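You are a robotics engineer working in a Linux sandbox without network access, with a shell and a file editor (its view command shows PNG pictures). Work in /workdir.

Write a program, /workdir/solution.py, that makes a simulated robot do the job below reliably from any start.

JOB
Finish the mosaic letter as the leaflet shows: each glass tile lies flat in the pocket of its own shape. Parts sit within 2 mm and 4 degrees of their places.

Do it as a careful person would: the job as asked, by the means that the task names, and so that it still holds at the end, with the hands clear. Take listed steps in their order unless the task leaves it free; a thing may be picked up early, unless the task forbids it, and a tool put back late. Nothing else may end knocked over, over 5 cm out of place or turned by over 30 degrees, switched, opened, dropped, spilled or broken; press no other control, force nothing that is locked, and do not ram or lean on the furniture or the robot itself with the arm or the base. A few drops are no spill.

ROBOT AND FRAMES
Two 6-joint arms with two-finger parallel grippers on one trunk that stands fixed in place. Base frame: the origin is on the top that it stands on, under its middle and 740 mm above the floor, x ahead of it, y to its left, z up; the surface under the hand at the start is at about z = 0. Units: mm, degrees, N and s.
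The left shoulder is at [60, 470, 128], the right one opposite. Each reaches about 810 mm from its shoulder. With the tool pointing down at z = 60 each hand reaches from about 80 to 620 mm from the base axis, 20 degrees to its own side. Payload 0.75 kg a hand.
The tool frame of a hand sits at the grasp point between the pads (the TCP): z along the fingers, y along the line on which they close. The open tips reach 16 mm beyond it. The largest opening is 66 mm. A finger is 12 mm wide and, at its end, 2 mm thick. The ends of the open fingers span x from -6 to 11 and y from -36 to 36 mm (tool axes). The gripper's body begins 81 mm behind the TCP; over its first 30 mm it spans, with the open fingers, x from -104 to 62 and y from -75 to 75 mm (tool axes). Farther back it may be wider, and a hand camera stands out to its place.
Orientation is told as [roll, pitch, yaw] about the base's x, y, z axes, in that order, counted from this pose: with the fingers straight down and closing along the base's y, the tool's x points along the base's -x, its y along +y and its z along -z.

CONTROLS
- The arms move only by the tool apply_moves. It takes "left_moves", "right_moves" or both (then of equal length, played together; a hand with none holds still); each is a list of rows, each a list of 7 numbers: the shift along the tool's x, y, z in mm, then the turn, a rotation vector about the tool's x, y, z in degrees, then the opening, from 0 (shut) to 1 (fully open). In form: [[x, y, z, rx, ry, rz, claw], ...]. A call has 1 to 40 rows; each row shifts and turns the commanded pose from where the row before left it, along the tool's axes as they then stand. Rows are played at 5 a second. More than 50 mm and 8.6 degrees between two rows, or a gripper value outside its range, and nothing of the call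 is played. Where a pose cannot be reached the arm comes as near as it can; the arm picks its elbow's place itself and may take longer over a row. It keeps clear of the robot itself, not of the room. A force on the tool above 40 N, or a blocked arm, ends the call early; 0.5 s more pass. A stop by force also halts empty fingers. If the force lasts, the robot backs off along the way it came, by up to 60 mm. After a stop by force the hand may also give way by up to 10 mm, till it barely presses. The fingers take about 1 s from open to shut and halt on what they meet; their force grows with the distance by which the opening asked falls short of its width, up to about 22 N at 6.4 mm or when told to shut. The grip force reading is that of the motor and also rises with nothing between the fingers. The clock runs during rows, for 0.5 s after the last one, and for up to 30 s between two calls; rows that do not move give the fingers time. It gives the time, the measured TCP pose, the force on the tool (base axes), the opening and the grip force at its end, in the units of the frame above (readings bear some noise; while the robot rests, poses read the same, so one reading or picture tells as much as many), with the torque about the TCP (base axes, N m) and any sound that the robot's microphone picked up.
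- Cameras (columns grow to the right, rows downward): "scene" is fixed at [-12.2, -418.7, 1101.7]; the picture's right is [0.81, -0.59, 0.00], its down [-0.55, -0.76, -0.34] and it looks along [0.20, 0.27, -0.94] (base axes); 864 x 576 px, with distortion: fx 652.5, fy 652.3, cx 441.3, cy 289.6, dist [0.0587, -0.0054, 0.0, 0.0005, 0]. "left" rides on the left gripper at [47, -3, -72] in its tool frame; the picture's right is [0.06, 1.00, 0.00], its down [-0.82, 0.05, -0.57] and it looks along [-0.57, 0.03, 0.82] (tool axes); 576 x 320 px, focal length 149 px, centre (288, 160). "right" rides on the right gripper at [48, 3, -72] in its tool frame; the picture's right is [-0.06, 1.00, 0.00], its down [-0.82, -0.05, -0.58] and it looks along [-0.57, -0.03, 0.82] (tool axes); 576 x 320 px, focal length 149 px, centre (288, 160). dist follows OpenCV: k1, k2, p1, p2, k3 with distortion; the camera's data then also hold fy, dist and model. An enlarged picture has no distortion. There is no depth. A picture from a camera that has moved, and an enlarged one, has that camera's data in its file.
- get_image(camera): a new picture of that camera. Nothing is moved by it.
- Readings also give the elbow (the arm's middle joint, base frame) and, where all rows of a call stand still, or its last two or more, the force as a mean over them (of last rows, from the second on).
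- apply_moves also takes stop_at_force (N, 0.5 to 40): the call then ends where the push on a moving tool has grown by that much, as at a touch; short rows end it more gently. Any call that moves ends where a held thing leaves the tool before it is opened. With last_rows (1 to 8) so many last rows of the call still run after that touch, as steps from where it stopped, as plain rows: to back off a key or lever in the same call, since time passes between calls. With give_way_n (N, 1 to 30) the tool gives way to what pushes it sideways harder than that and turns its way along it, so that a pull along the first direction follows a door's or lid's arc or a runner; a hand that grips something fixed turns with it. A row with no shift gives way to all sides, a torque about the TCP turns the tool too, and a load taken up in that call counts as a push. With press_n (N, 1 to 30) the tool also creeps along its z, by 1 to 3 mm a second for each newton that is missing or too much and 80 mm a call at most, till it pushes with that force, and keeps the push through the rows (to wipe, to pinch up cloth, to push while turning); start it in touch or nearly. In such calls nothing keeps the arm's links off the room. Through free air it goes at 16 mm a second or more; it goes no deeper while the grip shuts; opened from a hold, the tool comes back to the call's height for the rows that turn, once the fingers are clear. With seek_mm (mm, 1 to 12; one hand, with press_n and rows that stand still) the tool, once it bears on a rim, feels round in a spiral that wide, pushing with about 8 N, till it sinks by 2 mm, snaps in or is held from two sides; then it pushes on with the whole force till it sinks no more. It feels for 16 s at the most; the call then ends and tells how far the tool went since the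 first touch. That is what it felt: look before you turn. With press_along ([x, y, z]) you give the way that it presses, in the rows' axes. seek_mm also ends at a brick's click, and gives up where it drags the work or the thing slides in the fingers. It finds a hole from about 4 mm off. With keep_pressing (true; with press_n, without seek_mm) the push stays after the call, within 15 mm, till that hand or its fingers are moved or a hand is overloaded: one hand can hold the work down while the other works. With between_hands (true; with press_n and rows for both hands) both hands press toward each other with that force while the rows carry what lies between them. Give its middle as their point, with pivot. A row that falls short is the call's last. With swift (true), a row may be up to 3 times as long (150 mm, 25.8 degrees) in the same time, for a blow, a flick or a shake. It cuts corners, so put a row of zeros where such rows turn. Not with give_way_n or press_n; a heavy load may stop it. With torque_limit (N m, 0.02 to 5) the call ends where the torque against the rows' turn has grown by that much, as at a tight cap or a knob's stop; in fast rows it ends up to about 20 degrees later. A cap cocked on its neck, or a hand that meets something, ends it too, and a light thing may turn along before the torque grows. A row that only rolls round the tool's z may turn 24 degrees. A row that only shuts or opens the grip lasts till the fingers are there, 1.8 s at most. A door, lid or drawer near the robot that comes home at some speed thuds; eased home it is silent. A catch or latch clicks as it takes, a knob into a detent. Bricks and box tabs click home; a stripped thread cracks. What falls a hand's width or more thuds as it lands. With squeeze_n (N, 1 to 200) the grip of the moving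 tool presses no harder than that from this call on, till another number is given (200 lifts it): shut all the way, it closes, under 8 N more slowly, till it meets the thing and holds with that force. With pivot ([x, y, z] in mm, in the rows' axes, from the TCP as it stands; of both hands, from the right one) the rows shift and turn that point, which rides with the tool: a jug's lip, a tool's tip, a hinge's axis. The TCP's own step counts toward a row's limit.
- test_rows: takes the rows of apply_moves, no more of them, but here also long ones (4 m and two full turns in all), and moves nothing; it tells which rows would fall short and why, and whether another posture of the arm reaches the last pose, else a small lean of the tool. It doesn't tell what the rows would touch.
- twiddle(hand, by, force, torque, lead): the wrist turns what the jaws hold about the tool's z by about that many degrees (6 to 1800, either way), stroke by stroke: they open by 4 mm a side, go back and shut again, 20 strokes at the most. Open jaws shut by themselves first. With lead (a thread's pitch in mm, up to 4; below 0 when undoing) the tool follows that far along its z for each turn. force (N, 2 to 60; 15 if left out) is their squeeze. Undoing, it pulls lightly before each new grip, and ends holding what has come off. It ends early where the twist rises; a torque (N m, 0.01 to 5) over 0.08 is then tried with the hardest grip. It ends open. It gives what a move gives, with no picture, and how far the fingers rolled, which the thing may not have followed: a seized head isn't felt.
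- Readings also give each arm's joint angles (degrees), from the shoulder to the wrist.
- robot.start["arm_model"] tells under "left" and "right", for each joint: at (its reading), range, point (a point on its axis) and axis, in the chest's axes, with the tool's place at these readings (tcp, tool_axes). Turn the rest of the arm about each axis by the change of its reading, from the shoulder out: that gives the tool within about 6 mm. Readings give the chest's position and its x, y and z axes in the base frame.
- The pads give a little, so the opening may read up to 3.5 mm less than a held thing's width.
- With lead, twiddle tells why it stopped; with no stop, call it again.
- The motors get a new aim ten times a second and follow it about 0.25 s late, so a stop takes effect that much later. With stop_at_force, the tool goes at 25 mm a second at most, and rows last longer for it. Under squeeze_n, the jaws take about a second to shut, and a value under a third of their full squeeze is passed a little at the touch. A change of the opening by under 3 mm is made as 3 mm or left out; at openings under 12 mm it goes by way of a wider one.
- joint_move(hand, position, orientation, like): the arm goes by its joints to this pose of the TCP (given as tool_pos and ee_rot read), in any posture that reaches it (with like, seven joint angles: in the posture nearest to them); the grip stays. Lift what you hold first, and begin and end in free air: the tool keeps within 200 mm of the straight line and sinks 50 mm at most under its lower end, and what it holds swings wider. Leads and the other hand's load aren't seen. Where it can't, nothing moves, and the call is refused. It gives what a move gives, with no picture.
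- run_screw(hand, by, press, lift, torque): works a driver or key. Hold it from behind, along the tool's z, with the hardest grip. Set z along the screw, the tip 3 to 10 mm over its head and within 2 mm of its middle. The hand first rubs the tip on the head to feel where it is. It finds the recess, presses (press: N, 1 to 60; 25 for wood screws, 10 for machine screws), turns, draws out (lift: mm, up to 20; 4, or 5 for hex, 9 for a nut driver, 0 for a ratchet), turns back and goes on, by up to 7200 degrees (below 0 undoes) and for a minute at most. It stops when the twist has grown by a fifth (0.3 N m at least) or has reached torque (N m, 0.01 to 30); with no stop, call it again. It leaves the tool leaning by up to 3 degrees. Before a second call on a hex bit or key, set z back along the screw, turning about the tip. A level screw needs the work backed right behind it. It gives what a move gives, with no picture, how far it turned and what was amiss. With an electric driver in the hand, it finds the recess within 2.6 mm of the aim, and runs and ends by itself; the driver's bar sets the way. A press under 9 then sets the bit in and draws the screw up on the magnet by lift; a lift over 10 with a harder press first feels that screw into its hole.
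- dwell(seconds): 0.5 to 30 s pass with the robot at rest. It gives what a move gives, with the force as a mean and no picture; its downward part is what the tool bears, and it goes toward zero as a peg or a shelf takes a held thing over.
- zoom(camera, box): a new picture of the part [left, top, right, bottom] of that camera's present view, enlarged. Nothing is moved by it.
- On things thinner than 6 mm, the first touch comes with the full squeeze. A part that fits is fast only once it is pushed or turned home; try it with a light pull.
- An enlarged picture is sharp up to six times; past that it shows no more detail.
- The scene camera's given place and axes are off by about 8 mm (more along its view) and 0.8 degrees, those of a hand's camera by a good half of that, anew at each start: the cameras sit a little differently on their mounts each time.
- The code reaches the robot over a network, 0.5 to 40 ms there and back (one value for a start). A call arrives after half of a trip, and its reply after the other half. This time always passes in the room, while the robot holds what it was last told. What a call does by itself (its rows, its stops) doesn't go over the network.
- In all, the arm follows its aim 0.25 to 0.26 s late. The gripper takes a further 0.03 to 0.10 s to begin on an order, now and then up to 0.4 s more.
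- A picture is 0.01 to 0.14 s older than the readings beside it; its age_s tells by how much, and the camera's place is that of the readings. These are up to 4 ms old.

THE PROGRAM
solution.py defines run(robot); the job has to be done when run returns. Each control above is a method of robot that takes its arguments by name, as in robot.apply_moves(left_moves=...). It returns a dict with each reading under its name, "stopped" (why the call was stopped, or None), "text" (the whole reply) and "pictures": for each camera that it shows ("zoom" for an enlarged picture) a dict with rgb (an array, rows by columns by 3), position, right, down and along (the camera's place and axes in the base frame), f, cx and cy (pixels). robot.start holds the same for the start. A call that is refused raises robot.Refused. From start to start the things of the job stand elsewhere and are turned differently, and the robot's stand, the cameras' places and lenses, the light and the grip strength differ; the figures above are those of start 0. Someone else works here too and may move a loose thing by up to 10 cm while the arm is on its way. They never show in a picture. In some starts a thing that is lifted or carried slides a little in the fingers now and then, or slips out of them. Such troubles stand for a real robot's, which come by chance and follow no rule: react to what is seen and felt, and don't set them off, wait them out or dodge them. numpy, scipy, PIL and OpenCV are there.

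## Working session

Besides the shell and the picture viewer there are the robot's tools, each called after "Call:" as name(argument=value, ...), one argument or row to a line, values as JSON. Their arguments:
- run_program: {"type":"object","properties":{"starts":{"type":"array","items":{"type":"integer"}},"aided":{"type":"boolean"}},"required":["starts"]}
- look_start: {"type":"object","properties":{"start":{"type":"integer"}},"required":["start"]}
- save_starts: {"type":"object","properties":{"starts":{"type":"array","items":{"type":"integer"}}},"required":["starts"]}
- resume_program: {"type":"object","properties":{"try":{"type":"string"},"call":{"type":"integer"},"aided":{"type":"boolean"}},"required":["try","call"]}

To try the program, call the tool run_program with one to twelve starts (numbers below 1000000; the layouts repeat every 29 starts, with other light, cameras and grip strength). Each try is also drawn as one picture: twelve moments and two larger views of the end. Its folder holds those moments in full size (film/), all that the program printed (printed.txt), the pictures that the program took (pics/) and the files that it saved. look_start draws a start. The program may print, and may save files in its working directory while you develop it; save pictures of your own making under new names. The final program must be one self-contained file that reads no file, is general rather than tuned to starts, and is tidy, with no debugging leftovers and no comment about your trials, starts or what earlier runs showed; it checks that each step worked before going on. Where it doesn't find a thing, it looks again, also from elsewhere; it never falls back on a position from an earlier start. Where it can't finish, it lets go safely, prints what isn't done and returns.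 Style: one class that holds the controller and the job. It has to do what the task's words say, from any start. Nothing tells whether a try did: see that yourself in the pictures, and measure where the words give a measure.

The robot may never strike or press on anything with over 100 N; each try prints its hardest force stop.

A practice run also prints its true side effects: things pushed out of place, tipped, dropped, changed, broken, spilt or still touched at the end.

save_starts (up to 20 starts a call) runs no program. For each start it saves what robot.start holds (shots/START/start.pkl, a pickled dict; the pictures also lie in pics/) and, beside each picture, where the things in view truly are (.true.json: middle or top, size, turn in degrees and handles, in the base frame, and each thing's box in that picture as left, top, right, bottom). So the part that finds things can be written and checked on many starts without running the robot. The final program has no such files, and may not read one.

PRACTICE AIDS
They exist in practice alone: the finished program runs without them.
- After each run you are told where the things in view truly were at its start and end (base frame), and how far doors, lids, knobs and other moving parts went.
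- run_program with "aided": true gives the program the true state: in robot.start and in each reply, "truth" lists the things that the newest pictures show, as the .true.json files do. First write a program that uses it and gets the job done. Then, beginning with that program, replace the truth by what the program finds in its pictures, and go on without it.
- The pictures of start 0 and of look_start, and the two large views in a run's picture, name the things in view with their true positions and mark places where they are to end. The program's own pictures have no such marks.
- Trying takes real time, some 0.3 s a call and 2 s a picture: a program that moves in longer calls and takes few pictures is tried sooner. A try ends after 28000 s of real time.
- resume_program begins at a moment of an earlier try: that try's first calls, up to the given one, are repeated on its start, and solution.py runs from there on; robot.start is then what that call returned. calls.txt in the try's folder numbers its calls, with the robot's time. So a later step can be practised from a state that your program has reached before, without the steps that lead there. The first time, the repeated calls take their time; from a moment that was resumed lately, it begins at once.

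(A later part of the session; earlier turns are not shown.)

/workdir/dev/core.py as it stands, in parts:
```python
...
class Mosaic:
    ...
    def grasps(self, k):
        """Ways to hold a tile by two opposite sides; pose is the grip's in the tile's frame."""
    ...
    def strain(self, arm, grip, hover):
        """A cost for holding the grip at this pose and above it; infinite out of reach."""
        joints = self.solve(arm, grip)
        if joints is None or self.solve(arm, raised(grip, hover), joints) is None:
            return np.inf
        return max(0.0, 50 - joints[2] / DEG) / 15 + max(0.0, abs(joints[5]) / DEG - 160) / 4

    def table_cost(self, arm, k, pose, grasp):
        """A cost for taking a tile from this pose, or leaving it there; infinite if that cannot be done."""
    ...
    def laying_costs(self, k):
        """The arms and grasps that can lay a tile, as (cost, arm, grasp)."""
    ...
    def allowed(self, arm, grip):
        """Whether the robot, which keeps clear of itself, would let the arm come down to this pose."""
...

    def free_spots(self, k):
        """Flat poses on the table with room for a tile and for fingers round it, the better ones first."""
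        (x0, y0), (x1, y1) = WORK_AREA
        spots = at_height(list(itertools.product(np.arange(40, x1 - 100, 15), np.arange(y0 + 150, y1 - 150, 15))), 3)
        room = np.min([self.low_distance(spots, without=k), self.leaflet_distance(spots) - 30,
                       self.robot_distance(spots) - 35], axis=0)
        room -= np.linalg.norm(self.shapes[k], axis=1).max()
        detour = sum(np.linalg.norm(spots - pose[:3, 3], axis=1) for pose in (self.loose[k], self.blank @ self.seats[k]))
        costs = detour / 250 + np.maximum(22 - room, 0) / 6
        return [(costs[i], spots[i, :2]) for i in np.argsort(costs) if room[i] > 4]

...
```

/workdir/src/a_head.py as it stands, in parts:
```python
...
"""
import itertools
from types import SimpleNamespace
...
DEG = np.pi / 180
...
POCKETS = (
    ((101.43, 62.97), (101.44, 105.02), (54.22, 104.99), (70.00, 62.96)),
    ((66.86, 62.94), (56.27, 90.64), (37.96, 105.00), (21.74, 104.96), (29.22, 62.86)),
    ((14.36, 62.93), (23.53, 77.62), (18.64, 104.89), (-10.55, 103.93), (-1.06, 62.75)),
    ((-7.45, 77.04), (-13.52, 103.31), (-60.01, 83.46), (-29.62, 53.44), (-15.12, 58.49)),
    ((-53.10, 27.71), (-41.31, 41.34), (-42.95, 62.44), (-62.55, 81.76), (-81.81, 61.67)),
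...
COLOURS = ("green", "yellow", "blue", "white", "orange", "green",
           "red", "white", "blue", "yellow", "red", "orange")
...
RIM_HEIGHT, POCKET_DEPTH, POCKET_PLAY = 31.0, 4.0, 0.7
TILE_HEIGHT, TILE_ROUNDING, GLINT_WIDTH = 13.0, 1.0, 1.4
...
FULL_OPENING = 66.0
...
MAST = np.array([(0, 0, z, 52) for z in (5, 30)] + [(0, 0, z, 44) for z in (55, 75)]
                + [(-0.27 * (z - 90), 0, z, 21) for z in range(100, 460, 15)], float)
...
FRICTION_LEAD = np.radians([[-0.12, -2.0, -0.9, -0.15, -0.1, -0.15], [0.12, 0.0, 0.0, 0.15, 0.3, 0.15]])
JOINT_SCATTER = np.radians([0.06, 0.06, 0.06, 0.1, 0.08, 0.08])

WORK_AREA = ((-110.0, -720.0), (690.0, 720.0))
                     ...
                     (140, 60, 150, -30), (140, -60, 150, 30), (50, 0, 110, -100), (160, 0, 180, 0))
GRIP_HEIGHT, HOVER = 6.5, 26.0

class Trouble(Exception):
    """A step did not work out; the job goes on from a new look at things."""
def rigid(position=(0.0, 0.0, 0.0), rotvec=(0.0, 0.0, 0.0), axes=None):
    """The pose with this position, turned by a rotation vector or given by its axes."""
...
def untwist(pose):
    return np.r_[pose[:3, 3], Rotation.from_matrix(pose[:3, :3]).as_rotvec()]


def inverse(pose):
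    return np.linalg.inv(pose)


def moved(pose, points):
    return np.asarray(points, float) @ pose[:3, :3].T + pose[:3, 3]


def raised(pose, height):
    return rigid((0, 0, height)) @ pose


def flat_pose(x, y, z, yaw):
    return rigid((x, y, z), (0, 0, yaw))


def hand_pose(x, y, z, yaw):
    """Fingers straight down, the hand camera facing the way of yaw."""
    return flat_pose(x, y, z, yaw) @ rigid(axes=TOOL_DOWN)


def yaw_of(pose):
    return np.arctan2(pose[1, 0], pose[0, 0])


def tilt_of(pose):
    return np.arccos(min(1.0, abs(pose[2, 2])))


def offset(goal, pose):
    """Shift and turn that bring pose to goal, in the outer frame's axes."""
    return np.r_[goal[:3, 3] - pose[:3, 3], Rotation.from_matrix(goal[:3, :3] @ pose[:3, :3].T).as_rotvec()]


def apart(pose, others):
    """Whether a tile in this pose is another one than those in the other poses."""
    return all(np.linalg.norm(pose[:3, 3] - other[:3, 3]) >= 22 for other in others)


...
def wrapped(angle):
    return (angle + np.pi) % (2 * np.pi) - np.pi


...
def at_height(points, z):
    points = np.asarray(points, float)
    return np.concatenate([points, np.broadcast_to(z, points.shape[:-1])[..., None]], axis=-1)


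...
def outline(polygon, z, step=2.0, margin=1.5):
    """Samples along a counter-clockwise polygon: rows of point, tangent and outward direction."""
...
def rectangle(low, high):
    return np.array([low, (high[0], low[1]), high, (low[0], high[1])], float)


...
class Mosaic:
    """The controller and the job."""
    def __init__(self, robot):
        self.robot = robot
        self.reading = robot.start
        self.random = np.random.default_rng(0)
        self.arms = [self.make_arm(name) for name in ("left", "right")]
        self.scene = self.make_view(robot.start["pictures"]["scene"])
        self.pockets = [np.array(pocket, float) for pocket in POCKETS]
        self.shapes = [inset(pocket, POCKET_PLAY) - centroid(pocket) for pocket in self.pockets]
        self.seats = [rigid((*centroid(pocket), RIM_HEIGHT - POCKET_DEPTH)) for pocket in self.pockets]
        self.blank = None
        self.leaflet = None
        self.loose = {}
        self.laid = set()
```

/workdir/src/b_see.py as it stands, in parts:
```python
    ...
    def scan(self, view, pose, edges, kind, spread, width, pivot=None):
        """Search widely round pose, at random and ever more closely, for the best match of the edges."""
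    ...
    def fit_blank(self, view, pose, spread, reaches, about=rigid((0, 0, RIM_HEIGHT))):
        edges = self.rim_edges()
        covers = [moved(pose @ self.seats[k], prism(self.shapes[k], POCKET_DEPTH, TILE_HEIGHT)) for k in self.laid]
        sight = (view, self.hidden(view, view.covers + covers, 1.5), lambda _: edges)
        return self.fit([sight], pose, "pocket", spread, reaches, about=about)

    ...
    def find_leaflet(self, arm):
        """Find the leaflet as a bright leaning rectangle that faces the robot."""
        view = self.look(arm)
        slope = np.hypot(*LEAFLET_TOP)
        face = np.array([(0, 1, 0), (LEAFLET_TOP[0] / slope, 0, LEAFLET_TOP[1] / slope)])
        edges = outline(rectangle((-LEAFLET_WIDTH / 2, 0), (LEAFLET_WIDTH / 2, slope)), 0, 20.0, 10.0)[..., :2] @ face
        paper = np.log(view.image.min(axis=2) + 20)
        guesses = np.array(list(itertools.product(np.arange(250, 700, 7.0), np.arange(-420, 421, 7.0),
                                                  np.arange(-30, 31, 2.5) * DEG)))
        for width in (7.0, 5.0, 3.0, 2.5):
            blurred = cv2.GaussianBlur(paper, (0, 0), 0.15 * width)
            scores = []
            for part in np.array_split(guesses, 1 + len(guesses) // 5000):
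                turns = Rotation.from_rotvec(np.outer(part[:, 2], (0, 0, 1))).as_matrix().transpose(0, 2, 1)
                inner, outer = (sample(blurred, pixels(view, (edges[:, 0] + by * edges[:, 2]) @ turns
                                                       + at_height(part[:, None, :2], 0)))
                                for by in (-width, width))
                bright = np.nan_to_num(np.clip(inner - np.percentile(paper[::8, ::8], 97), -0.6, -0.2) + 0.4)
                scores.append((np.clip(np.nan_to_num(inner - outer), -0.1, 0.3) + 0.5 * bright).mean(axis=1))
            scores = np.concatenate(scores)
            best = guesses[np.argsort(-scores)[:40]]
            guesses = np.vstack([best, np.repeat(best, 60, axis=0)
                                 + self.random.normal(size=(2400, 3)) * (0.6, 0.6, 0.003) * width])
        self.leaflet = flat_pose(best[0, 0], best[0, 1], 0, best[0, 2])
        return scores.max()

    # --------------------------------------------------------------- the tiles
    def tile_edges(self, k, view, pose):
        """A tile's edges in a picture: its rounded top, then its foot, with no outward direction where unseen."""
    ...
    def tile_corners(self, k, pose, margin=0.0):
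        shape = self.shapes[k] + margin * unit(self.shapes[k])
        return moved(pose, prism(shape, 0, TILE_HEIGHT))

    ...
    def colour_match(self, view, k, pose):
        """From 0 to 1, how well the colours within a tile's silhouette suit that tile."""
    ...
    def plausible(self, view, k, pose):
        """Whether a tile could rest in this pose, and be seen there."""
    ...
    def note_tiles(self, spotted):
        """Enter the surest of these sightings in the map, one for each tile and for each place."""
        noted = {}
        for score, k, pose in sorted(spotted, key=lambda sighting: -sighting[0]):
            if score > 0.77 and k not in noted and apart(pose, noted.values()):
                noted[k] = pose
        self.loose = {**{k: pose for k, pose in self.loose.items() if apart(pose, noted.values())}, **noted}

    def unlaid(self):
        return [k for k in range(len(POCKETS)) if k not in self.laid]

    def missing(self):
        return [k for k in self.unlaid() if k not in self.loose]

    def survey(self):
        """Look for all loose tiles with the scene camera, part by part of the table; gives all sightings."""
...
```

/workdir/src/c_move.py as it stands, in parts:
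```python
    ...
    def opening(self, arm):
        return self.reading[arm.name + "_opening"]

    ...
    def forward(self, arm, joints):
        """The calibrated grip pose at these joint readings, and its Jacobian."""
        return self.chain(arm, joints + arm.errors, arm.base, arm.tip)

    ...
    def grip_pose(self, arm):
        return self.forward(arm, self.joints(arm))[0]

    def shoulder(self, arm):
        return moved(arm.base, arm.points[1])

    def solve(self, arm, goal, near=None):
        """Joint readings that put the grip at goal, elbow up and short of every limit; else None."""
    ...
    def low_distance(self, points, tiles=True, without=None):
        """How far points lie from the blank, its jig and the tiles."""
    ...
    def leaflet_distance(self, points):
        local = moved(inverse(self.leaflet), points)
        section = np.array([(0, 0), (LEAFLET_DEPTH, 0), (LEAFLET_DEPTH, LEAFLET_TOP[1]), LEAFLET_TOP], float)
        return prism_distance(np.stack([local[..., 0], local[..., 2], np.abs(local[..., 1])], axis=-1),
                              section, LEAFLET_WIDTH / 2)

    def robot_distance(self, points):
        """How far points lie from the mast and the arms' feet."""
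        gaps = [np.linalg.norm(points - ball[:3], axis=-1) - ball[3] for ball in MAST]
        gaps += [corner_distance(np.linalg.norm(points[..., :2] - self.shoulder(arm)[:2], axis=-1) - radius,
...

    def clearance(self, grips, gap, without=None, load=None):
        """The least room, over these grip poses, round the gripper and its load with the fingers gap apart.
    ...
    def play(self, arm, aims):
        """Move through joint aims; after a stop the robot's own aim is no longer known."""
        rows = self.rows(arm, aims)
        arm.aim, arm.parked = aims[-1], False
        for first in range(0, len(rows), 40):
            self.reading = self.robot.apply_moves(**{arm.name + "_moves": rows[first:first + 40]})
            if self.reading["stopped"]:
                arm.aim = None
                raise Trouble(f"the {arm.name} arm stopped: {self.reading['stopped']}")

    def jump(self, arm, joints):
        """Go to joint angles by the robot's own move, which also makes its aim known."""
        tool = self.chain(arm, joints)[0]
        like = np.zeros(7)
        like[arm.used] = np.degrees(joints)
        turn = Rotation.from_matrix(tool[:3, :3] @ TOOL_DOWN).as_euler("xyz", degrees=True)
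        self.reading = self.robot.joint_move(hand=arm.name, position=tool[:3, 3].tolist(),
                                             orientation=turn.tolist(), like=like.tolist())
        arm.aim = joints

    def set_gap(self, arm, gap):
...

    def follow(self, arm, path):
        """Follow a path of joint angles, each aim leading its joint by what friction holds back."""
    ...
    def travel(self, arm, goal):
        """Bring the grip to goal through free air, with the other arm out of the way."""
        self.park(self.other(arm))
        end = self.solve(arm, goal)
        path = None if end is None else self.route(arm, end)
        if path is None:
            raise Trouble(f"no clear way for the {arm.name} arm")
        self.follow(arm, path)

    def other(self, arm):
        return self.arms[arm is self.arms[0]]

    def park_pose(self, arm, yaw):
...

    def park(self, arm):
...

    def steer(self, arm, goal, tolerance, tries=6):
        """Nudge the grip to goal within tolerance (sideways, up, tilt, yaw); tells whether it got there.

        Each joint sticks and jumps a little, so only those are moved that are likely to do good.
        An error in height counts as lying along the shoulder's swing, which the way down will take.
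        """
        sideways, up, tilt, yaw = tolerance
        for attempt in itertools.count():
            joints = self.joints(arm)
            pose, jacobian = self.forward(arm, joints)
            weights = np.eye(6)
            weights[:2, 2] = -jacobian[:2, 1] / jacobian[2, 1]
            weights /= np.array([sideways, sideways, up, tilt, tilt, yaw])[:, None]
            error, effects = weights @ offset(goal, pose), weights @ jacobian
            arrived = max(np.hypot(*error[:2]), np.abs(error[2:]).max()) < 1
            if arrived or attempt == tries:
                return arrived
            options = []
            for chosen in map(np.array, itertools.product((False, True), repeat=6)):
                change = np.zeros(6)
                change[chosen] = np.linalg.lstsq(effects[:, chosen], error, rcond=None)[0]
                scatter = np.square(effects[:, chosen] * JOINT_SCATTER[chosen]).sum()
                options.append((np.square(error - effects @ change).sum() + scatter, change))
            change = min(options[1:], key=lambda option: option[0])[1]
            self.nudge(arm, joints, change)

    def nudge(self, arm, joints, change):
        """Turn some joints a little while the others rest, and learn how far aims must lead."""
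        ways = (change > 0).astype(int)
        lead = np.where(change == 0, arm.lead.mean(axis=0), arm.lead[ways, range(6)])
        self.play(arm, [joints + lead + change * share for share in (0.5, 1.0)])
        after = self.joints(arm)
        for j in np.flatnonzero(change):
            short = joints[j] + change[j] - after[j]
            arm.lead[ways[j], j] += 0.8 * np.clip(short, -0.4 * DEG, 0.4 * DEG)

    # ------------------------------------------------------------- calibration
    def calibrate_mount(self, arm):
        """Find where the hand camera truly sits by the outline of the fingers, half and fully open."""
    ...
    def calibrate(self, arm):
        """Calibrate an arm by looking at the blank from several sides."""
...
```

```bash
cd /workdir && python3 - <<'EOF'
c=open('src/c_move.py').read()
c=c.replace('''        """Move through joint aims; after a stop the robot's own aim is no longer known."""
        rows = self.rows(arm, aims)
        arm.aim, arm.parked = aims[-1], False
        for first in range(0, len(rows), 40):
            self.reading = self.robot.apply_moves(**{arm.name + "_moves": rows[first:first + 40]})
            if self.reading["stopped"]:
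                arm.aim = None
                raise Trouble(f"the {arm.name} arm stopped: {self.reading['stopped']}")
''','''        """Move through joint aims; after a stop the robot aims at about where it is."""
        rows, arm.parked = self.rows(arm, aims), False
        for first in range(0, len(rows), 40):
            self.reading = self.robot.apply_moves(**{arm.name + "_moves": rows[first:first + 40]})
            if self.reading["stopped"]:
                arm.aim = self.joints(arm) + arm.lead.mean(axis=0)
                raise Trouble(f"the {arm.name} arm {self.reading['stopped']}")
        arm.aim = aims[-1]
''')
c=c.replace('''which also makes its aim known."""''','''which also makes its aim known exactly."""''')
c=c.replace('''            raise Trouble(f"no clear way for the {arm.name} arm")
        self.follow(arm, path)
''','''            raise Trouble(f"no clear way for the {arm.name} arm")
        self.follow(arm, path)
        if np.linalg.norm(offset(goal, self.grip_pose(arm))[:3]) > 25:
            raise Trouble(f"the {arm.name} arm did not get where it was sent")
''')
c=c.replace('''    def steer(self, arm, goal''','''    def rise(self, arm, height):
        """Draw the hand straight up by this much, or as far as the arm reaches."""
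        grip, joints = self.grip_pose(arm), self.joints(arm)
        goals = (raised(grip, height * share) for share in (1.0, 0.7, 0.5, 0.3))
        self.shift(arm, next((goal for goal in goals if self.solve(arm, goal, joints) is not None), grip))

    def steer(self, arm, goal''')
c=c.replace('''        ways = (change > 0).astype(int)
        lead = np.where(change == 0, arm.lead.mean(axis=0), arm.lead[ways, range(6)])
''','''        ways = (change > 0).astype(int)
        lead = np.where(change == 0, self.resting_lead(arm, joints), arm.lead[ways, range(6)])
''')
c=c.replace('''            arm.lead[ways[j], j] += 0.8 * np.clip(short, -0.4 * DEG, 0.4 * DEG)
''','''            arm.lead[ways[j], j] += 0.6 * np.clip(short, -0.4 * DEG, 0.4 * DEG)

    @staticmethod
    def resting_lead(arm, joints):
        """Leads as near to the present ones as lie well within what friction holds."""
        middle, play = arm.lead.mean(axis=0), 0.25 * np.abs(arm.lead[1] - arm.lead[0])
        return np.clip(arm.aim - joints, middle - play, middle + play)
''')
open('src/c_move.py','w').write(c)

a=open('src/a_head.py').read()
a=a.replace("JOINT_SCATTER = np.radians([0.06, 0.06, 0.06, 0.1, 0.08, 0.08])","JOINT_SCATTER = np.radians([0.05, 0.08, 0.1, 0.1, 0.15, 0.1])")
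a=a.replace("GRIP_HEIGHT, HOVER = 6.5, 26.0","""# The middle of what a hand camera sees beside the fingers, in the grip's axes.
LINE_OF_SIGHT = np.array([-0.12, 0.0, 0.99])
GRIP_HEIGHT, HOVER = 6.5, 26.0
MOST_TURNS = 12""")
a=a.replace('''        self.laid = set()
''','''        self.laid = set()
        self.turns = [0] * len(POCKETS)
''')
open('src/a_head.py','w').write(a)

p=open('src/d_plan.py').read()
i=p.index('    def free_spots(self')
p=p[:i]+'''    def room(self, k, points):
        """The room round these points for handling a tile there."""
        return np.min([self.low_distance(points, without=k), self.leaflet_distance(points) - 30,
                       self.robot_distance(points) - 35], axis=0)

    def free_spots(self, k, pose):
        """Places with room for a tile, now at pose, and for fingers round it, as (cost, place), the better first."""
        (x0, y0), (x1, y1) = WORK_AREA
        spots = at_height(list(itertools.product(np.arange(40, x1 - 100, 15), np.arange(y0 + 150, y1 - 150, 15))), 3)
        room = self.room(k, spots) - np.linalg.norm(self.shapes[k], axis=1).max()
        detour = sum(np.linalg.norm(spots - end[:3, 3], axis=1) for end in (pose, self.blank @ self.seats[k]))
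        costs = detour / 250 + np.maximum(22 - room, 0) / 6
        return [(costs[i], spots[i, :2]) for i in np.argsort(costs) if room[i] > 4]

    def relay(self, k, pose, arm, grasp):
        """The best pose to set a tile, now at pose, down in, so that it can be taken for laying; else None."""
        laying, options = self.laying_costs(k), []
        for spot_cost, spot in self.free_spots(k, pose):
            reach = {other.name: np.linalg.norm(spot - self.shoulder(other)[:2]) for other in self.arms}
            takers = [option for option in laying if reach[option[1].name] < 585 and option[0] < laying[0][0] + 2][:2]
            if reach[arm.name] > 640 or not takers:
                continue
            for yaw in np.arange(12) * 30 * DEG:
                lying = flat_pose(*spot, 0, yaw_of(pose) + yaw)
                cost = spot_cost + abs(wrapped(yaw)) / 5 + self.table_cost(arm, k, lying, grasp) + self.whim(k)
                for laying_cost, taker, hold in takers if cost < np.inf else ():
                    total = cost + laying_cost + self.table_cost(taker, k, lying, hold)
                    options += [(total, lying)] if total < np.inf else []
            if len(options) > 250:
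                break
        for _, lying in sorted(options, key=lambda option: option[0])[:12]:
            if self.allowed(arm, lying @ grasp.pose):
                return lying
        return None

    def whim(self, k):
        """A random cost that grows with the turns spent on a tile, so that a failing way is not tried for ever."""
        return max(0, self.turns[k] - 2) * 1.5 * self.random.random()

    def plan(self, k):
        """How to go on with a tile: an arm, its grasp and where to set the tile down (None: in its pocket).

        A tile that does not lie level is always set down first, so that it is then held squarely.
        """
        pose = self.loose[k]
        options = [(cost + self.table_cost(arm, k, pose, grasp) + self.whim(k), arm, grasp, True)
                   for cost, arm, grasp in self.laying_costs(k) if tilt_of(pose) < 2 * DEG]
        options += [(self.table_cost(arm, k, pose, grasp) + (12 if self.turns[k] > 1 else 4) + self.whim(k),
                     arm, grasp, False) for arm in self.arms for grasp in self.grasps(k)]
        for cost, arm, grasp, direct in sorted(options, key=lambda option: option[0]):
            if cost < np.inf and self.allowed(arm, pose @ grasp.pose):
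                spot = None if direct else self.relay(k, pose, arm, grasp)
                if direct or spot is not None:
                    return arm, grasp, spot
        return None

    def attitudes(self, place):
        """Arms, and poses at a place for a hand that points down or leans in the arm's plane; the plainest first."""
        arms = sorted(self.arms, key=lambda arm: np.linalg.norm(place - self.shoulder(arm)) + 100 * arm.parked)
        for lean, arm, turn in itertools.product((0, -15, 15, -30, 30, -45), arms, (0, 60, -60, 120, -120, 180)):
            bearing = np.arctan2(*(place - self.shoulder(arm))[1::-1])
            yield arm, flat_pose(*place, bearing) @ rigid(rotvec=(0, lean * DEG, 0)) @ hand_pose(0, 0, 0, turn * DEG)

    def viewpoints(self, place, distance):
        """Arms and free poses from which their cameras see a place well from about this far."""
        for arm, attitude in self.attitudes(place):
            grip = attitude @ rigid(-arm.mount[:3, 3] - distance * LINE_OF_SIGHT)
            joints = self.solve(arm, grip)
            if joints is not None and joints[2] < 135 * DEG and (self.clearance([grip], arm.gap) > (18, 25, 35)).all():
                yield arm, grip

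    def plan_drag(self, k):
        """An arm, where its shut fingers press on a hemmed-in tile, and the shift that gives it the most room."""
        pose = self.loose[k]
        edge = moved(pose, outline(self.shapes[k], 3.0, 8.0, 0.0)[:, 0])
        shifts = [45 * np.array([np.cos(way), np.sin(way), 0]) for way in np.arange(16) * 22.5 * DEG]
        gains = [sum(min(self.room(k, edge + share * shift).min(), 25) for share in (0.15, 0.3, 0.6, 1.0))
                 - 0.1 * np.linalg.norm(pose[:3, 3] + shift - self.blank[:3, 3]) + 5 * self.whim(k) for shift in shifts]
        for index in np.argsort(gains)[:-6:-1]:
            for arm, press in self.attitudes(moved(pose, (0, 0, TILE_HEIGHT))):
                ends = [press, rigid(shifts[index]) @ press]
                if all(self.strain(arm, end, HOVER) < np.inf for end in ends) \\
                        and self.clearance(ends, 0.0, without=k).min() > 1 and self.allowed(arm, press):
                    return arm, press, shifts[index]
        raise Trouble(f"tile {k + 1} cannot be reached")
'''
open('src/d_plan.py','w').write(p)
EOF
cat > src/e_job.py <<'EOF'

    # --------------------------------------------------------------- searching

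    def search(self, place):
        """Look with a hand camera at what lies round a place, and enter the tiles in the map."""
        for arm, grip in itertools.islice(self.viewpoints(np.r_[place[:2], 0], 270), 1):
            self.travel(arm, grip)
            area = place[:2] - 160, place[:2] + 160
            view = self.look(arm, at_height(rectangle(*area), 0))
            spotted = self.spot_tiles(view, area, self.unlaid())
            self.note_tiles(spotted)
            if self.missing():
                self.note_tiles(spotted + self.spot_tiles(view, area, self.missing(), flat=False))

    def find_tiles(self, wanted):
        """Get these tiles into the map: by the scene camera, then by the hands, first where one was glimpsed."""
        for arm in self.arms:
            self.park(arm)
        glimpses = sorted(self.survey(), key=lambda sighting: -sighting[0])
        grid = self.random.uniform(-30, 30, 2) + list(itertools.product((30, 230, 430, 600), range(-600, 601, 200)))
        hiding = [self.park_pose(arm, 0)[:2, 3] * (0.6, 1) for arm in self.arms] + [MAST[0, :2]]
        places = sorted(grid, key=lambda place: min(np.linalg.norm(place - hiding, axis=1)))
        places = [place for place in places if self.leaflet_distance(at_height(place, 5)) > 0]
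        searched = []
        while places and set(wanted) & set(self.missing()):
            hints = [pose[:2, 3] for score, k, pose in glimpses
                     if score > 0.5 and k in self.missing() and apart(pose, self.loose.values())
                     and all(np.linalg.norm(pose[:2, 3] - place) > 60 for place in searched)]
            searched.append(hints[0] if hints else places.pop(0))
            self.search(searched[-1])

    def locate(self, arm, k):
        """Look closely at a tile where the map has it, and correct the map."""
        expected = self.loose[k]
        view = self.look(arm, self.tile_corners(k, expected, 22))
        edges, pose = self.tile_edges(k, view, expected), expected
        for spread in ((4, 4, 1, 0.005, 0.005, 0.05), (9, 9, 2, 0.01, 0.01, 0.2)):
            pose = self.scan(view, expected, edges, COLOURS[k], spread, 1.5)
            found = self.fit_tile(view, k, flat_pose(*pose[:3, 3], yaw_of(pose)), (5, 5, 3, 0.002, 0.002, 0.1),
                                  (2.0, 1.2, 0.8, 0.5))
            if found.support < 0.9 or found.pose[2, 3] > 5:
                perched = self.fit_perched(view, k, pose)
                leans = perched.pose[2, 3] > 2.5 and self.plausible(view, k, perched.pose)
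                found = perched if leans and perched.support > found.support + 0.05 else found
            if found.support > 0.75 and found.seen > 0.5 and self.colour_match(view, k, found.pose) > 0.2:
                self.loose[k] = found.pose
                return
        raise Trouble(f"tile {k + 1} is not where it was")

    # ------------------------------------------------------- picking and laying

    def check_load(self, arm, view, load, spread):
        """Measure anew how a tile sits in the fingers, searching widely if it has slid; spread is in the grip's axes."""
        k, grip = load.tile, self.grip_pose(arm)
        pose, slid = grip @ load.pose, (4, 0.5, 4, 0.005, 0.12, 0.03)
        found = self.fit_tile(view, k, pose, spread, (2.5, 1.5, 0.8, 0.5), inverse(load.pose))
        if found.support < 0.85:
            pose = self.scan(view, pose, self.tile_edges(k, view, pose), COLOURS[k], slid, 1.5, grip)
            other = self.fit_tile(view, k, pose, slid, (2.5, 1.5, 0.8, 0.5), inverse(pose) @ grip)
            found = other if other.support > found.support + 0.08 else found
        if found.support < 0.65:
            raise Trouble(f"tile {k + 1} does not sit in the fingers as it should")
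        load.pose = inverse(grip) @ found.pose

    def pick(self, arm, k, grasp):
        """From above a tile: go down, grip it, see how it is held, and lift it."""
        grip = self.loose[k] @ grasp.pose
        self.steer(arm, raised(grip, HOVER - 8), (1.5, 6.0, 1.0 * DEG, 2.0 * DEG), 3)
        self.shift(arm, grip)
        if not self.steer(arm, grip, (1.0, 1.0, 0.6 * DEG, 1.5 * DEG)) \
                and np.linalg.norm(offset(grip, self.grip_pose(arm))[:3]) > 3:
            raise Trouble(f"the fingers do not get down beside tile {k + 1}")
        self.set_gap(arm, 0)
        if not -5 < self.opening(arm) - grasp.width < 2.5:
            raise Trouble(f"the fingers missed tile {k + 1}")
        load = SimpleNamespace(tile=k, grasp=grasp, pose=inverse(self.grip_pose(arm)) @ self.loose[k])
        self.check_load(arm, self.look(arm, self.tile_corners(k, self.loose[k], 8)), load, (2, 2, 0.3, 0.003, 0.003, 0.08))
        arm.load = load
        del self.loose[k]
        self.rise(arm, HOVER)

    def release(self, arm):
        """Open the fingers a little and draw them up."""
        self.set_gap(arm, max(self.opening(arm), arm.gap) + 7)
        arm.load = None
        self.rise(arm, HOVER)

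    def lower(self, arm, goal, beyond):
        """Swing the shoulder alone down to the height of goal and beyond; gives the height left over."""
        joints = self.joints(arm)
        pose, jacobian = self.forward(arm, joints)
        swing = np.eye(6)[1] * (goal[2, 3] - beyond - pose[2, 3]) / jacobian[2, 1]
        lead = self.resting_lead(arm, joints)
        lead[1] = arm.lead[int(swing[1] > 0), 1]
        self.play(arm, [joints + lead + swing * share for share in (0.25, 0.5, 0.75, 1.0)])
        return self.grip_pose(arm)[2, 3] - goal[2, 3]

    def set_down(self, arm, spot):
        """Leave the held tile on the table."""
        k, load = arm.load.tile, arm.load
        self.travel(arm, raised(spot, HOVER) @ inverse(load.pose))
        with contextlib.suppress(Trouble):
            view = self.look(arm, self.tile_corners(k, self.grip_pose(arm) @ load.pose, 12))
            self.check_load(arm, view, load, CARRIED)
        goal = spot @ inverse(load.pose)
        self.shift(arm, raised(goal, 5))
        self.steer(arm, raised(goal, 4), (2.5, 2.5, 1.0 * DEG, 3 * DEG), 3)
        self.lower(arm, goal, 2.0)
        lying = self.grip_pose(arm) @ load.pose
        self.loose[k] = flat_pose(*lying[:2, 3], 0, yaw_of(lying))
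        self.release(arm)

    def sight_seat(self, view, k):
        """A tile's seat as this picture shows it."""
        seat = self.seats[k]
        found = self.fit_blank(view, self.blank, (3, 3, 3, 0.01, 0.01, 0.02), (3.0, 2.0, 1.2, 0.8, 0.5), seat)
        if found.support < 0.6:
            found = self.fit_blank(view, self.blank, (6, 6, 6, 0.02, 0.02, 0.04), (8.0, 5.0, 3.0, 1.5, 0.8, 0.5), seat)
        return found.pose @ seat if found.support > 0.5 and found.matched.sum() > 40 else None

    def lay(self, arm):
        """Steer the held tile into its pocket and let go; after each miss, lift it and aim anew."""
        k, load = arm.load.tile, arm.load
        self.travel(arm, raised(self.blank @ self.seats[k], TILE_HEIGHT + 8) @ inverse(load.pose))
        for aside in (0, 0, 0.6, -0.6, 0, 1.1, -1.1):
            view = self.look(arm, self.tile_corners(k, self.blank @ self.seats[k], 50))
            self.check_load(arm, view, load, CARRIED)
            view.covers.append(self.tile_corners(k, self.grip_pose(arm) @ load.pose))
            seat = self.sight_seat(view, k)
            if seat is None:
                raise Trouble(f"pocket {k + 1} is not seen")
            goal = seat @ inverse(load.pose) @ rigid((aside, 0, 0))
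            if self.clearance([goal], self.opening(arm), without=k)[0] < -0.5 or self.strain(arm, goal, 15) == np.inf:
                raise Trouble(f"tile {k + 1} has slid too far in the fingers")
            if self.grip_pose(arm)[2, 3] - goal[2, 3] > TILE_HEIGHT:
                self.steer(arm, raised(goal, TILE_HEIGHT + 5), (1.5, 4.0, 1.0 * DEG, 2.0 * DEG), 3)
            brink = self.solve(arm, goal) + 0 if False else self.solve(arm, raised(goal, POCKET_DEPTH - 0.5), self.joints(arm))
            above = self.forward(arm, brink + np.eye(6)[1] * 4.0 / self.forward(arm, brink)[1][2, 1])[0]
            self.shift(arm, above)
            self.steer(arm, above, (0.35, 2.0, 1.0 * DEG, 0.6 * DEG), 10)
            if self.lower(arm, goal, 2.5) < POCKET_DEPTH - 1.8:
                self.release(arm)
                self.laid.add(k)
                return
            self.rise(arm, 6)
        raise Trouble(f"tile {k + 1} does not go into its pocket")

    def seen_seated(self, arm, k):
        """Whether the hand camera shows a tile lying flat on its pocket's floor."""
        view = self.look(arm, self.tile_corners(k, self.blank @ self.seats[k], 50))
        seat = self.sight_seat(view, k)
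        seat = self.blank @ self.seats[k] if seat is None else seat
        found = self.fit_tile(view, k, seat, (2, 2, 2, 0.04, 0.04, 0.04), (2.5, 1.5, 0.8, 0.5))
        if found.support < 0.7:
            found = self.fit_perched(view, k, seat)
        if found.support < 0.7:
            return self.colour_match(view, k, seat) > 0.5
        astray = moved(inverse(seat) @ found.pose, at_height(self.shapes[k], 0)) - at_height(self.shapes[k], 0)
        return np.abs(astray[:, 2]).max() < 0.6 * POCKET_DEPTH and np.abs(astray[:, :2]).max() < 3.5

    def verify(self, k, arm=None):
        """Make sure that a laid tile is seated, first by this arm from where it is, then from other sides."""
        if arm and self.seen_seated(arm, k):
            return
        for arm, grip in itertools.islice(self.viewpoints(moved(self.blank, self.seats[k][:3, 3]), 145), 2):
            self.travel(arm, grip)
            if self.seen_seated(arm, k):
                return
        self.laid.remove(k)
        raise Trouble(f"tile {k + 1} does not lie flat in its pocket")

    def drag(self, k):
        """Draw a tile that cannot be gripped toward more room, with the shut fingers on its top."""
        arm, press, shift = self.plan_drag(k)
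        hold = inverse(self.loose[k]) @ press
        arm.gap = FULL_OPENING
        self.travel(arm, raised(press, HOVER))
        self.locate(arm, k)
        press = self.loose[k] @ hold
        self.set_gap(arm, 0)
        self.steer(arm, raised(press, 10), (1.5, 4.0, 2.0 * DEG, 4.0 * DEG), 3)
        self.lower(arm, press, 3.0)
        self.shift(arm, rigid(shift) @ raised(press, -4.0))
        self.rise(arm, HOVER)
        self.search(self.loose.pop(k)[:3, 3] + shift)

    def handle(self, k):
        """Take a tile one stage further."""
        plan = self.plan(k)
        if plan is None:
            self.drag(k)
            return
        arm, grasp, spot = plan
        arm.gap = min(grasp.width + 16, FULL_OPENING)
        self.travel(arm, raised(self.loose[k] @ grasp.pose, HOVER))
        self.locate(arm, k)
        self.pick(arm, k, grasp)
        if spot is None:
            self.lay(arm)
            self.verify(k, arm)
        else:
            self.set_down(arm, spot)

    # ----------------------------------------------------------------- the job

    def free_hand(self, arm):
        """After a trouble: draw a hand up and, if it still holds a tile, leave that on a free spot."""
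        if arm.load and self.opening(arm) < arm.load.grasp.width - 12:
            arm.load = None
        elif not arm.load:
            self.release(arm)
        self.rise(arm, 30)
        with contextlib.suppress(self.robot.Refused):
            self.jump(arm, self.joints(arm) + arm.lead.mean(axis=0))
        if arm.load:
            spot = self.relay(arm.load.tile, self.grip_pose(arm) @ arm.load.pose, arm, arm.load.grasp)
            if spot is None:
                raise Trouble(f"there is no free spot for tile {arm.load.tile + 1}")
            self.set_down(arm, spot)

    def recover(self, k):
        """After a trouble with a tile: empty the hand at work and look anew where the tile may be."""
        for arm in [arm for arm in self.arms if not arm.parked]:
            self.free_hand(arm)
            if k not in self.laid:
                self.search(self.loose.pop(k, self.grip_pose(arm))[:3, 3])

    def lookouts(self):
        """The cameras to try in turn: the scene camera, then each hand's from over the middle of the table."""
        yield None
        for arm in self.arms:
            side, parked = np.sign(arm.points[1, 1]), arm.aim
            self.jump(arm, self.solve(arm, hand_pose(170, 260 * side, 260, -45 * DEG * side)))
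            try:
                yield arm
            finally:
                self.jump(arm, parked)
        yield None

    def prepare(self):
        """Move the arms out of the view, find the blank and the leaflet, and calibrate both arms."""
        for arm in self.arms:
            self.jump(arm, self.solve(arm, self.park_pose(arm, 0)))
            arm.parked = True
        for thing, find in (("blank", self.find_blank), ("leaflet", self.find_leaflet)):
            with contextlib.closing(self.lookouts()) as cameras:
                if not any(map(find, cameras)):
                    raise Trouble(f"the {thing} is not found")
        for arm in self.arms:
            for yaw in (60, -60, 120, None):
                if self.calibrate_mount(arm) or yaw is None:
                    break
                self.travel(arm, self.park_pose(arm, yaw * DEG))
            if not self.calibrate(arm) and not self.calibrate(arm):
                raise Trouble(f"the {arm.name} hand's camera does not find the blank")

    def work(self):
        """Lay the tiles in their order, then look each one over again; after a trouble, recover and go on."""
        unchecked, shaken = list(range(len(POCKETS))), False
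        while unchecked:
            k = (self.unlaid() + unchecked)[0]
            self.turns[k] += 1
            if self.turns[k] > MOST_TURNS:
                raise Trouble(f"tile {k + 1} could not be laid")
            try:
                if shaken:
                    self.recover(k)
                    shaken = False
                if k in self.laid:
                    self.verify(k)
                    unchecked.remove(k)
                    continue
                if k not in self.loose:
                    self.find_tiles(self.unlaid() if self.turns[k] == 1 else [k])
                if k in self.loose:
                    self.handle(k)
            except (Trouble, self.robot.Refused) as trouble:
                print(f"{trouble}; looking again")
                shaken = True

    def run(self):
        """Do the job, leave the hands empty and clear, and tell what is not done."""
        try:
            self.prepare()
            self.work()
        except (Trouble, self.robot.Refused) as trouble:
            print(f"Giving up: {trouble}.")
        for arm in self.arms if self.leaflet is not None else ():
            with contextlib.suppress(Trouble, self.robot.Refused):
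                if self.unlaid() and not arm.parked:
                    self.free_hand(arm)
                self.park(arm)
        left_over = ", ".join(f"{k + 1} ({COLOURS[k]})" for k in self.unlaid())
        print(f"Not done: these tiles are not in their pockets: {left_over}." if left_over
              else "All twelve tiles lie flat in their pockets.")
EOF
cat > src/z_run.py <<'EOF'


def run(robot):
    Mosaic(robot).run()
EOF
python3 - <<'EOF'
e=open('/workdir/src/e_job.py').read()
e=e.replace("self.solve(arm, goal) + 0 if False else ","")
open('/workdir/src/e_job.py','w').write(e)
a=open('/workdir/src/a_head.py').read()
a=a.replace("import itertools","import contextlib\nimport itertools")
a=a.replace("MOST_TURNS = 12","# How far a carried tile is expected to stray in the fingers, along and about the grip's axes.\nCARRIED = (1.0, 0.3, 1.0, 0.003, 0.01, 0.02)\nMOST_TURNS = 12")
open('/workdir/src/a_head.py','w').write(a)
s=open('/workdir/src/b_see.py').read()
s=s.replace('''        self.leaflet = flat_pose(best[0, 0], best[0, 1], 0, best[0, 2])
        return scores.max()
''','''        if scores.max() > 0.12:
            self.leaflet = flat_pose(best[0, 0], best[0, 1], 0, best[0, 2])
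        return self.leaflet is not None
''')
open('/workdir/src/b_see.py','w').write(s)
EOF
cat > dev/dbg.py <<'EOF'


import pickle, time, traceback
def mm(v,n=1): return '['+' '.join('%.*f'%(n,x) for x in v)+']'
def six(v): return mm(np.r_[v[:3],np.degrees(v[3:6])])
class Dev(Mosaic):
    def __init__(self,robot):
        super().__init__(robot); self.log=[]; self.n=0; self.t0=time.time(); self.f=open('log.txt','w')
    def say(self,*a): print('%4.0f'%self.reading['time'],*a,file=self.f,flush=True)
    def dump(self): pickle.dump(self.log,open('log.pkl','wb'))
    def look(self,arm,points=None):
        v=super().look(arm,points); v.n=self.n; self.n+=1
        self.log.append(dict(ev='look',n=v.n,cam=arm.name if arm else 'scene',pose=v.pose,covers=list(v.covers),blank=self.blank,leaflet=self.leaflet,loose=dict(self.loose),laid=set(self.laid),
            grip=self.grip_pose(arm) if arm else None,opening=self.opening(arm) if arm else None,load=(arm.load.tile,arm.load.pose) if arm and arm.load else None))
        return v
    quiet=0
    def note(self,v,kind,start,r,edges):
        if self.quiet: return
        self.log.append(dict(ev='fit',n=getattr(v,'n',-1),kind=kind,start=start,pose=r.pose,m=int(r.support*100),v=100,edges=edges))
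        self.say('   fit #%d'%getattr(v,'n',-1),kind,'s%.2f n%d'%(r.support,r.matched.sum()),'z %.1f tilt %.1f'%(r.pose[2,3],tilt_of(r.pose)/DEG),'d',six(untwist(inverse(start)@r.pose)))
    def fit(self,sights,pose,kind,*a,**k):
        r=super().fit(sights,pose,kind,*a,**k)
        if kind in('pocket','finger'): self.note(sights[0][0],kind,pose,r,sights[0][2](r.pose))
        return r
    def fit_tile(self,v,k,pose,*a,**kw):
        r=super().fit_tile(v,k,pose,*a,**kw); e=self.tile_edges(k,v,r.pose); self.note(v,COLOURS[k],pose,r,e[np.abs(e[:,2]).sum(1)>0]); self.last=r; return r
    def fit_perched(self,v,k,pose):
        self.quiet+=1; r=super().fit_perched(v,k,pose); self.quiet-=1
        e=self.tile_edges(k,v,r.pose); self.note(v,'perched '+COLOURS[k],pose,r,e[np.abs(e[:,2]).sum(1)>0]); self.last=r; return r
    def spot_tiles(self,v,area,wanted,flat=True):
        self.quiet+=1; t=time.time(); r=super().spot_tiles(v,area,wanted,flat); self.quiet-=1
        for s,k,p in r:
            if s>.77: self.log.append(dict(ev='fit',n=v.n,kind=COLOURS[k],start=p,pose=p,m=int(s*100),v=k,edges=outline(self.shapes[k],13.)))
        self.say('  spot #%d'%v.n,mm((np.array(area[0])+area[1])/2,0),'' if flat else 'PERCHED %s'%wanted,*['%d:%.2f(%.0f,%.0f%s)'%(k,s,*p[:2,3],'' if flat else ',%.0f,t%.0f'%(p[2,3],tilt_of(p)/DEG)) for s,k,p in r if s>.62],'%.0fs'%(time.time()-t)); return r
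    def play(self,arm,aims):
        q0=self.joints(arm)
        try: super().play(arm,aims)
        finally: self.log.append(dict(ev='play',arm=arm.name,q0=q0,aims=np.array(aims),q=self.joints(arm),lead=arm.lead.copy(),gap=arm.gap,force=self.reading[arm.name+'_ft_force'],t=self.reading['time']))
    nn=0
    def nudge(self,arm,joints,change):
        super().nudge(arm,joints,change); self.nn+=1
        self.log.append(dict(ev='nudge',arm=arm.name,q0=joints,change=change,q=self.joints(arm)))
    def steer(self,arm,goal,*a,**k):
        e0=offset(goal,self.grip_pose(arm)); self.nn=0; r=super().steer(arm,goal,*a,**k)
        self.say('   steer',six(e0),'->',self.nn,r,six(offset(goal,self.grip_pose(arm))) if self.nn else ''); return r
    def lower(self,arm,goal,b):
        r=super().lower(arm,goal,b); self.say('   LOWER' if b==2.5 else '   lower',six(offset(self.grip_pose(arm),goal)),'F',self.reading[arm.name+'_ft_force']); return r
    def check_load(self,arm,v,load,*a):
        super().check_load(arm,v,load,*a)
        self.say('   load',six(untwist(load.pose@load.grasp.pose)),'open %.1f/%.1f'%(self.opening(arm),load.grasp.width))
    def sight_seat(self,*a):
        self.seat=super().sight_seat(*a); return self.seat
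    def seen_seated(self,arm,k):
        r=super().seen_seated(arm,k); s=self.blank@self.seats[k] if self.seat is None else self.seat
        a=moved(inverse(s)@self.last.pose,at_height(self.shapes[k],0))-at_height(self.shapes[k],0)
        self.say('   SEATED',k,r,'s%.2f z %.1f..%.1f xy %.1f'%(self.last.support,a[:,2].min(),a[:,2].max(),np.abs(a[:,:2]).max()),'noseat' if self.seat is None else ''); return r
    def plan(self,k):
        t=time.time(); r=super().plan(k)
        self.say('PLAN',k,COLOURS[k],mm(self.loose[k][:3,3],0),*(['NONE'] if r is None else [r[0].name,'lean %.0f'%(tilt_of(r[1].pose)/DEG),'cost %.1f'%r[1].cost,'' if r[2] is None else '-> '+mm(r[2][:2,3],0)]),'(%.0fs; real %.0f)'%(time.time()-t,time.time()-self.t0)); return r
    def plan_drag(self,k):
        r=super().plan_drag(k); self.say('DRAG',k,r[0].name,'lean %.0f'%(tilt_of(r[1])/DEG),mm(r[2],0)); return r
    def find_tiles(self,w):
        self.say('FIND',w); super().find_tiles(w); self.say('FOUND missing',self.missing())
    def recover(self,k):
        self.say('RECOVER',k,*[mm(self.grip_pose(a)[:3,3],0) for a in self.arms if not a.parked]); super().recover(k)
    def prepare(self):
        super().prepare(); self.say('PREPARED blank',mm(self.blank[:2,3]),'leaflet',mm((self.leaflet@rigid((96.5,0,0)))[:2,3]),'%.0f'%(yaw_of(self.leaflet)/DEG))
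_T=Trouble.__init__
def main(m,f=None):
    def init(self,*a): _T(self,*a); m.say('TROUBLE',*a)
    Trouble.__init__=init
    try: (f or m.run)()
    except Exception: traceback.print_exc(); m.say('CRASH',traceback.format_exc())
    m.say('END real %.0f'%(time.time()-m.t0),m.turns); m.dump()
EOF
cat > dev/s3.py <<'EOF'
def run(robot): main(Dev(robot))
EOF
bash dev/build.sh dev/dbg.py dev/s3.py; python3 -m pyflakes dev/core.py 2>/dev/null | head
```

```text
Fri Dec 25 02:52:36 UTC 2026
```

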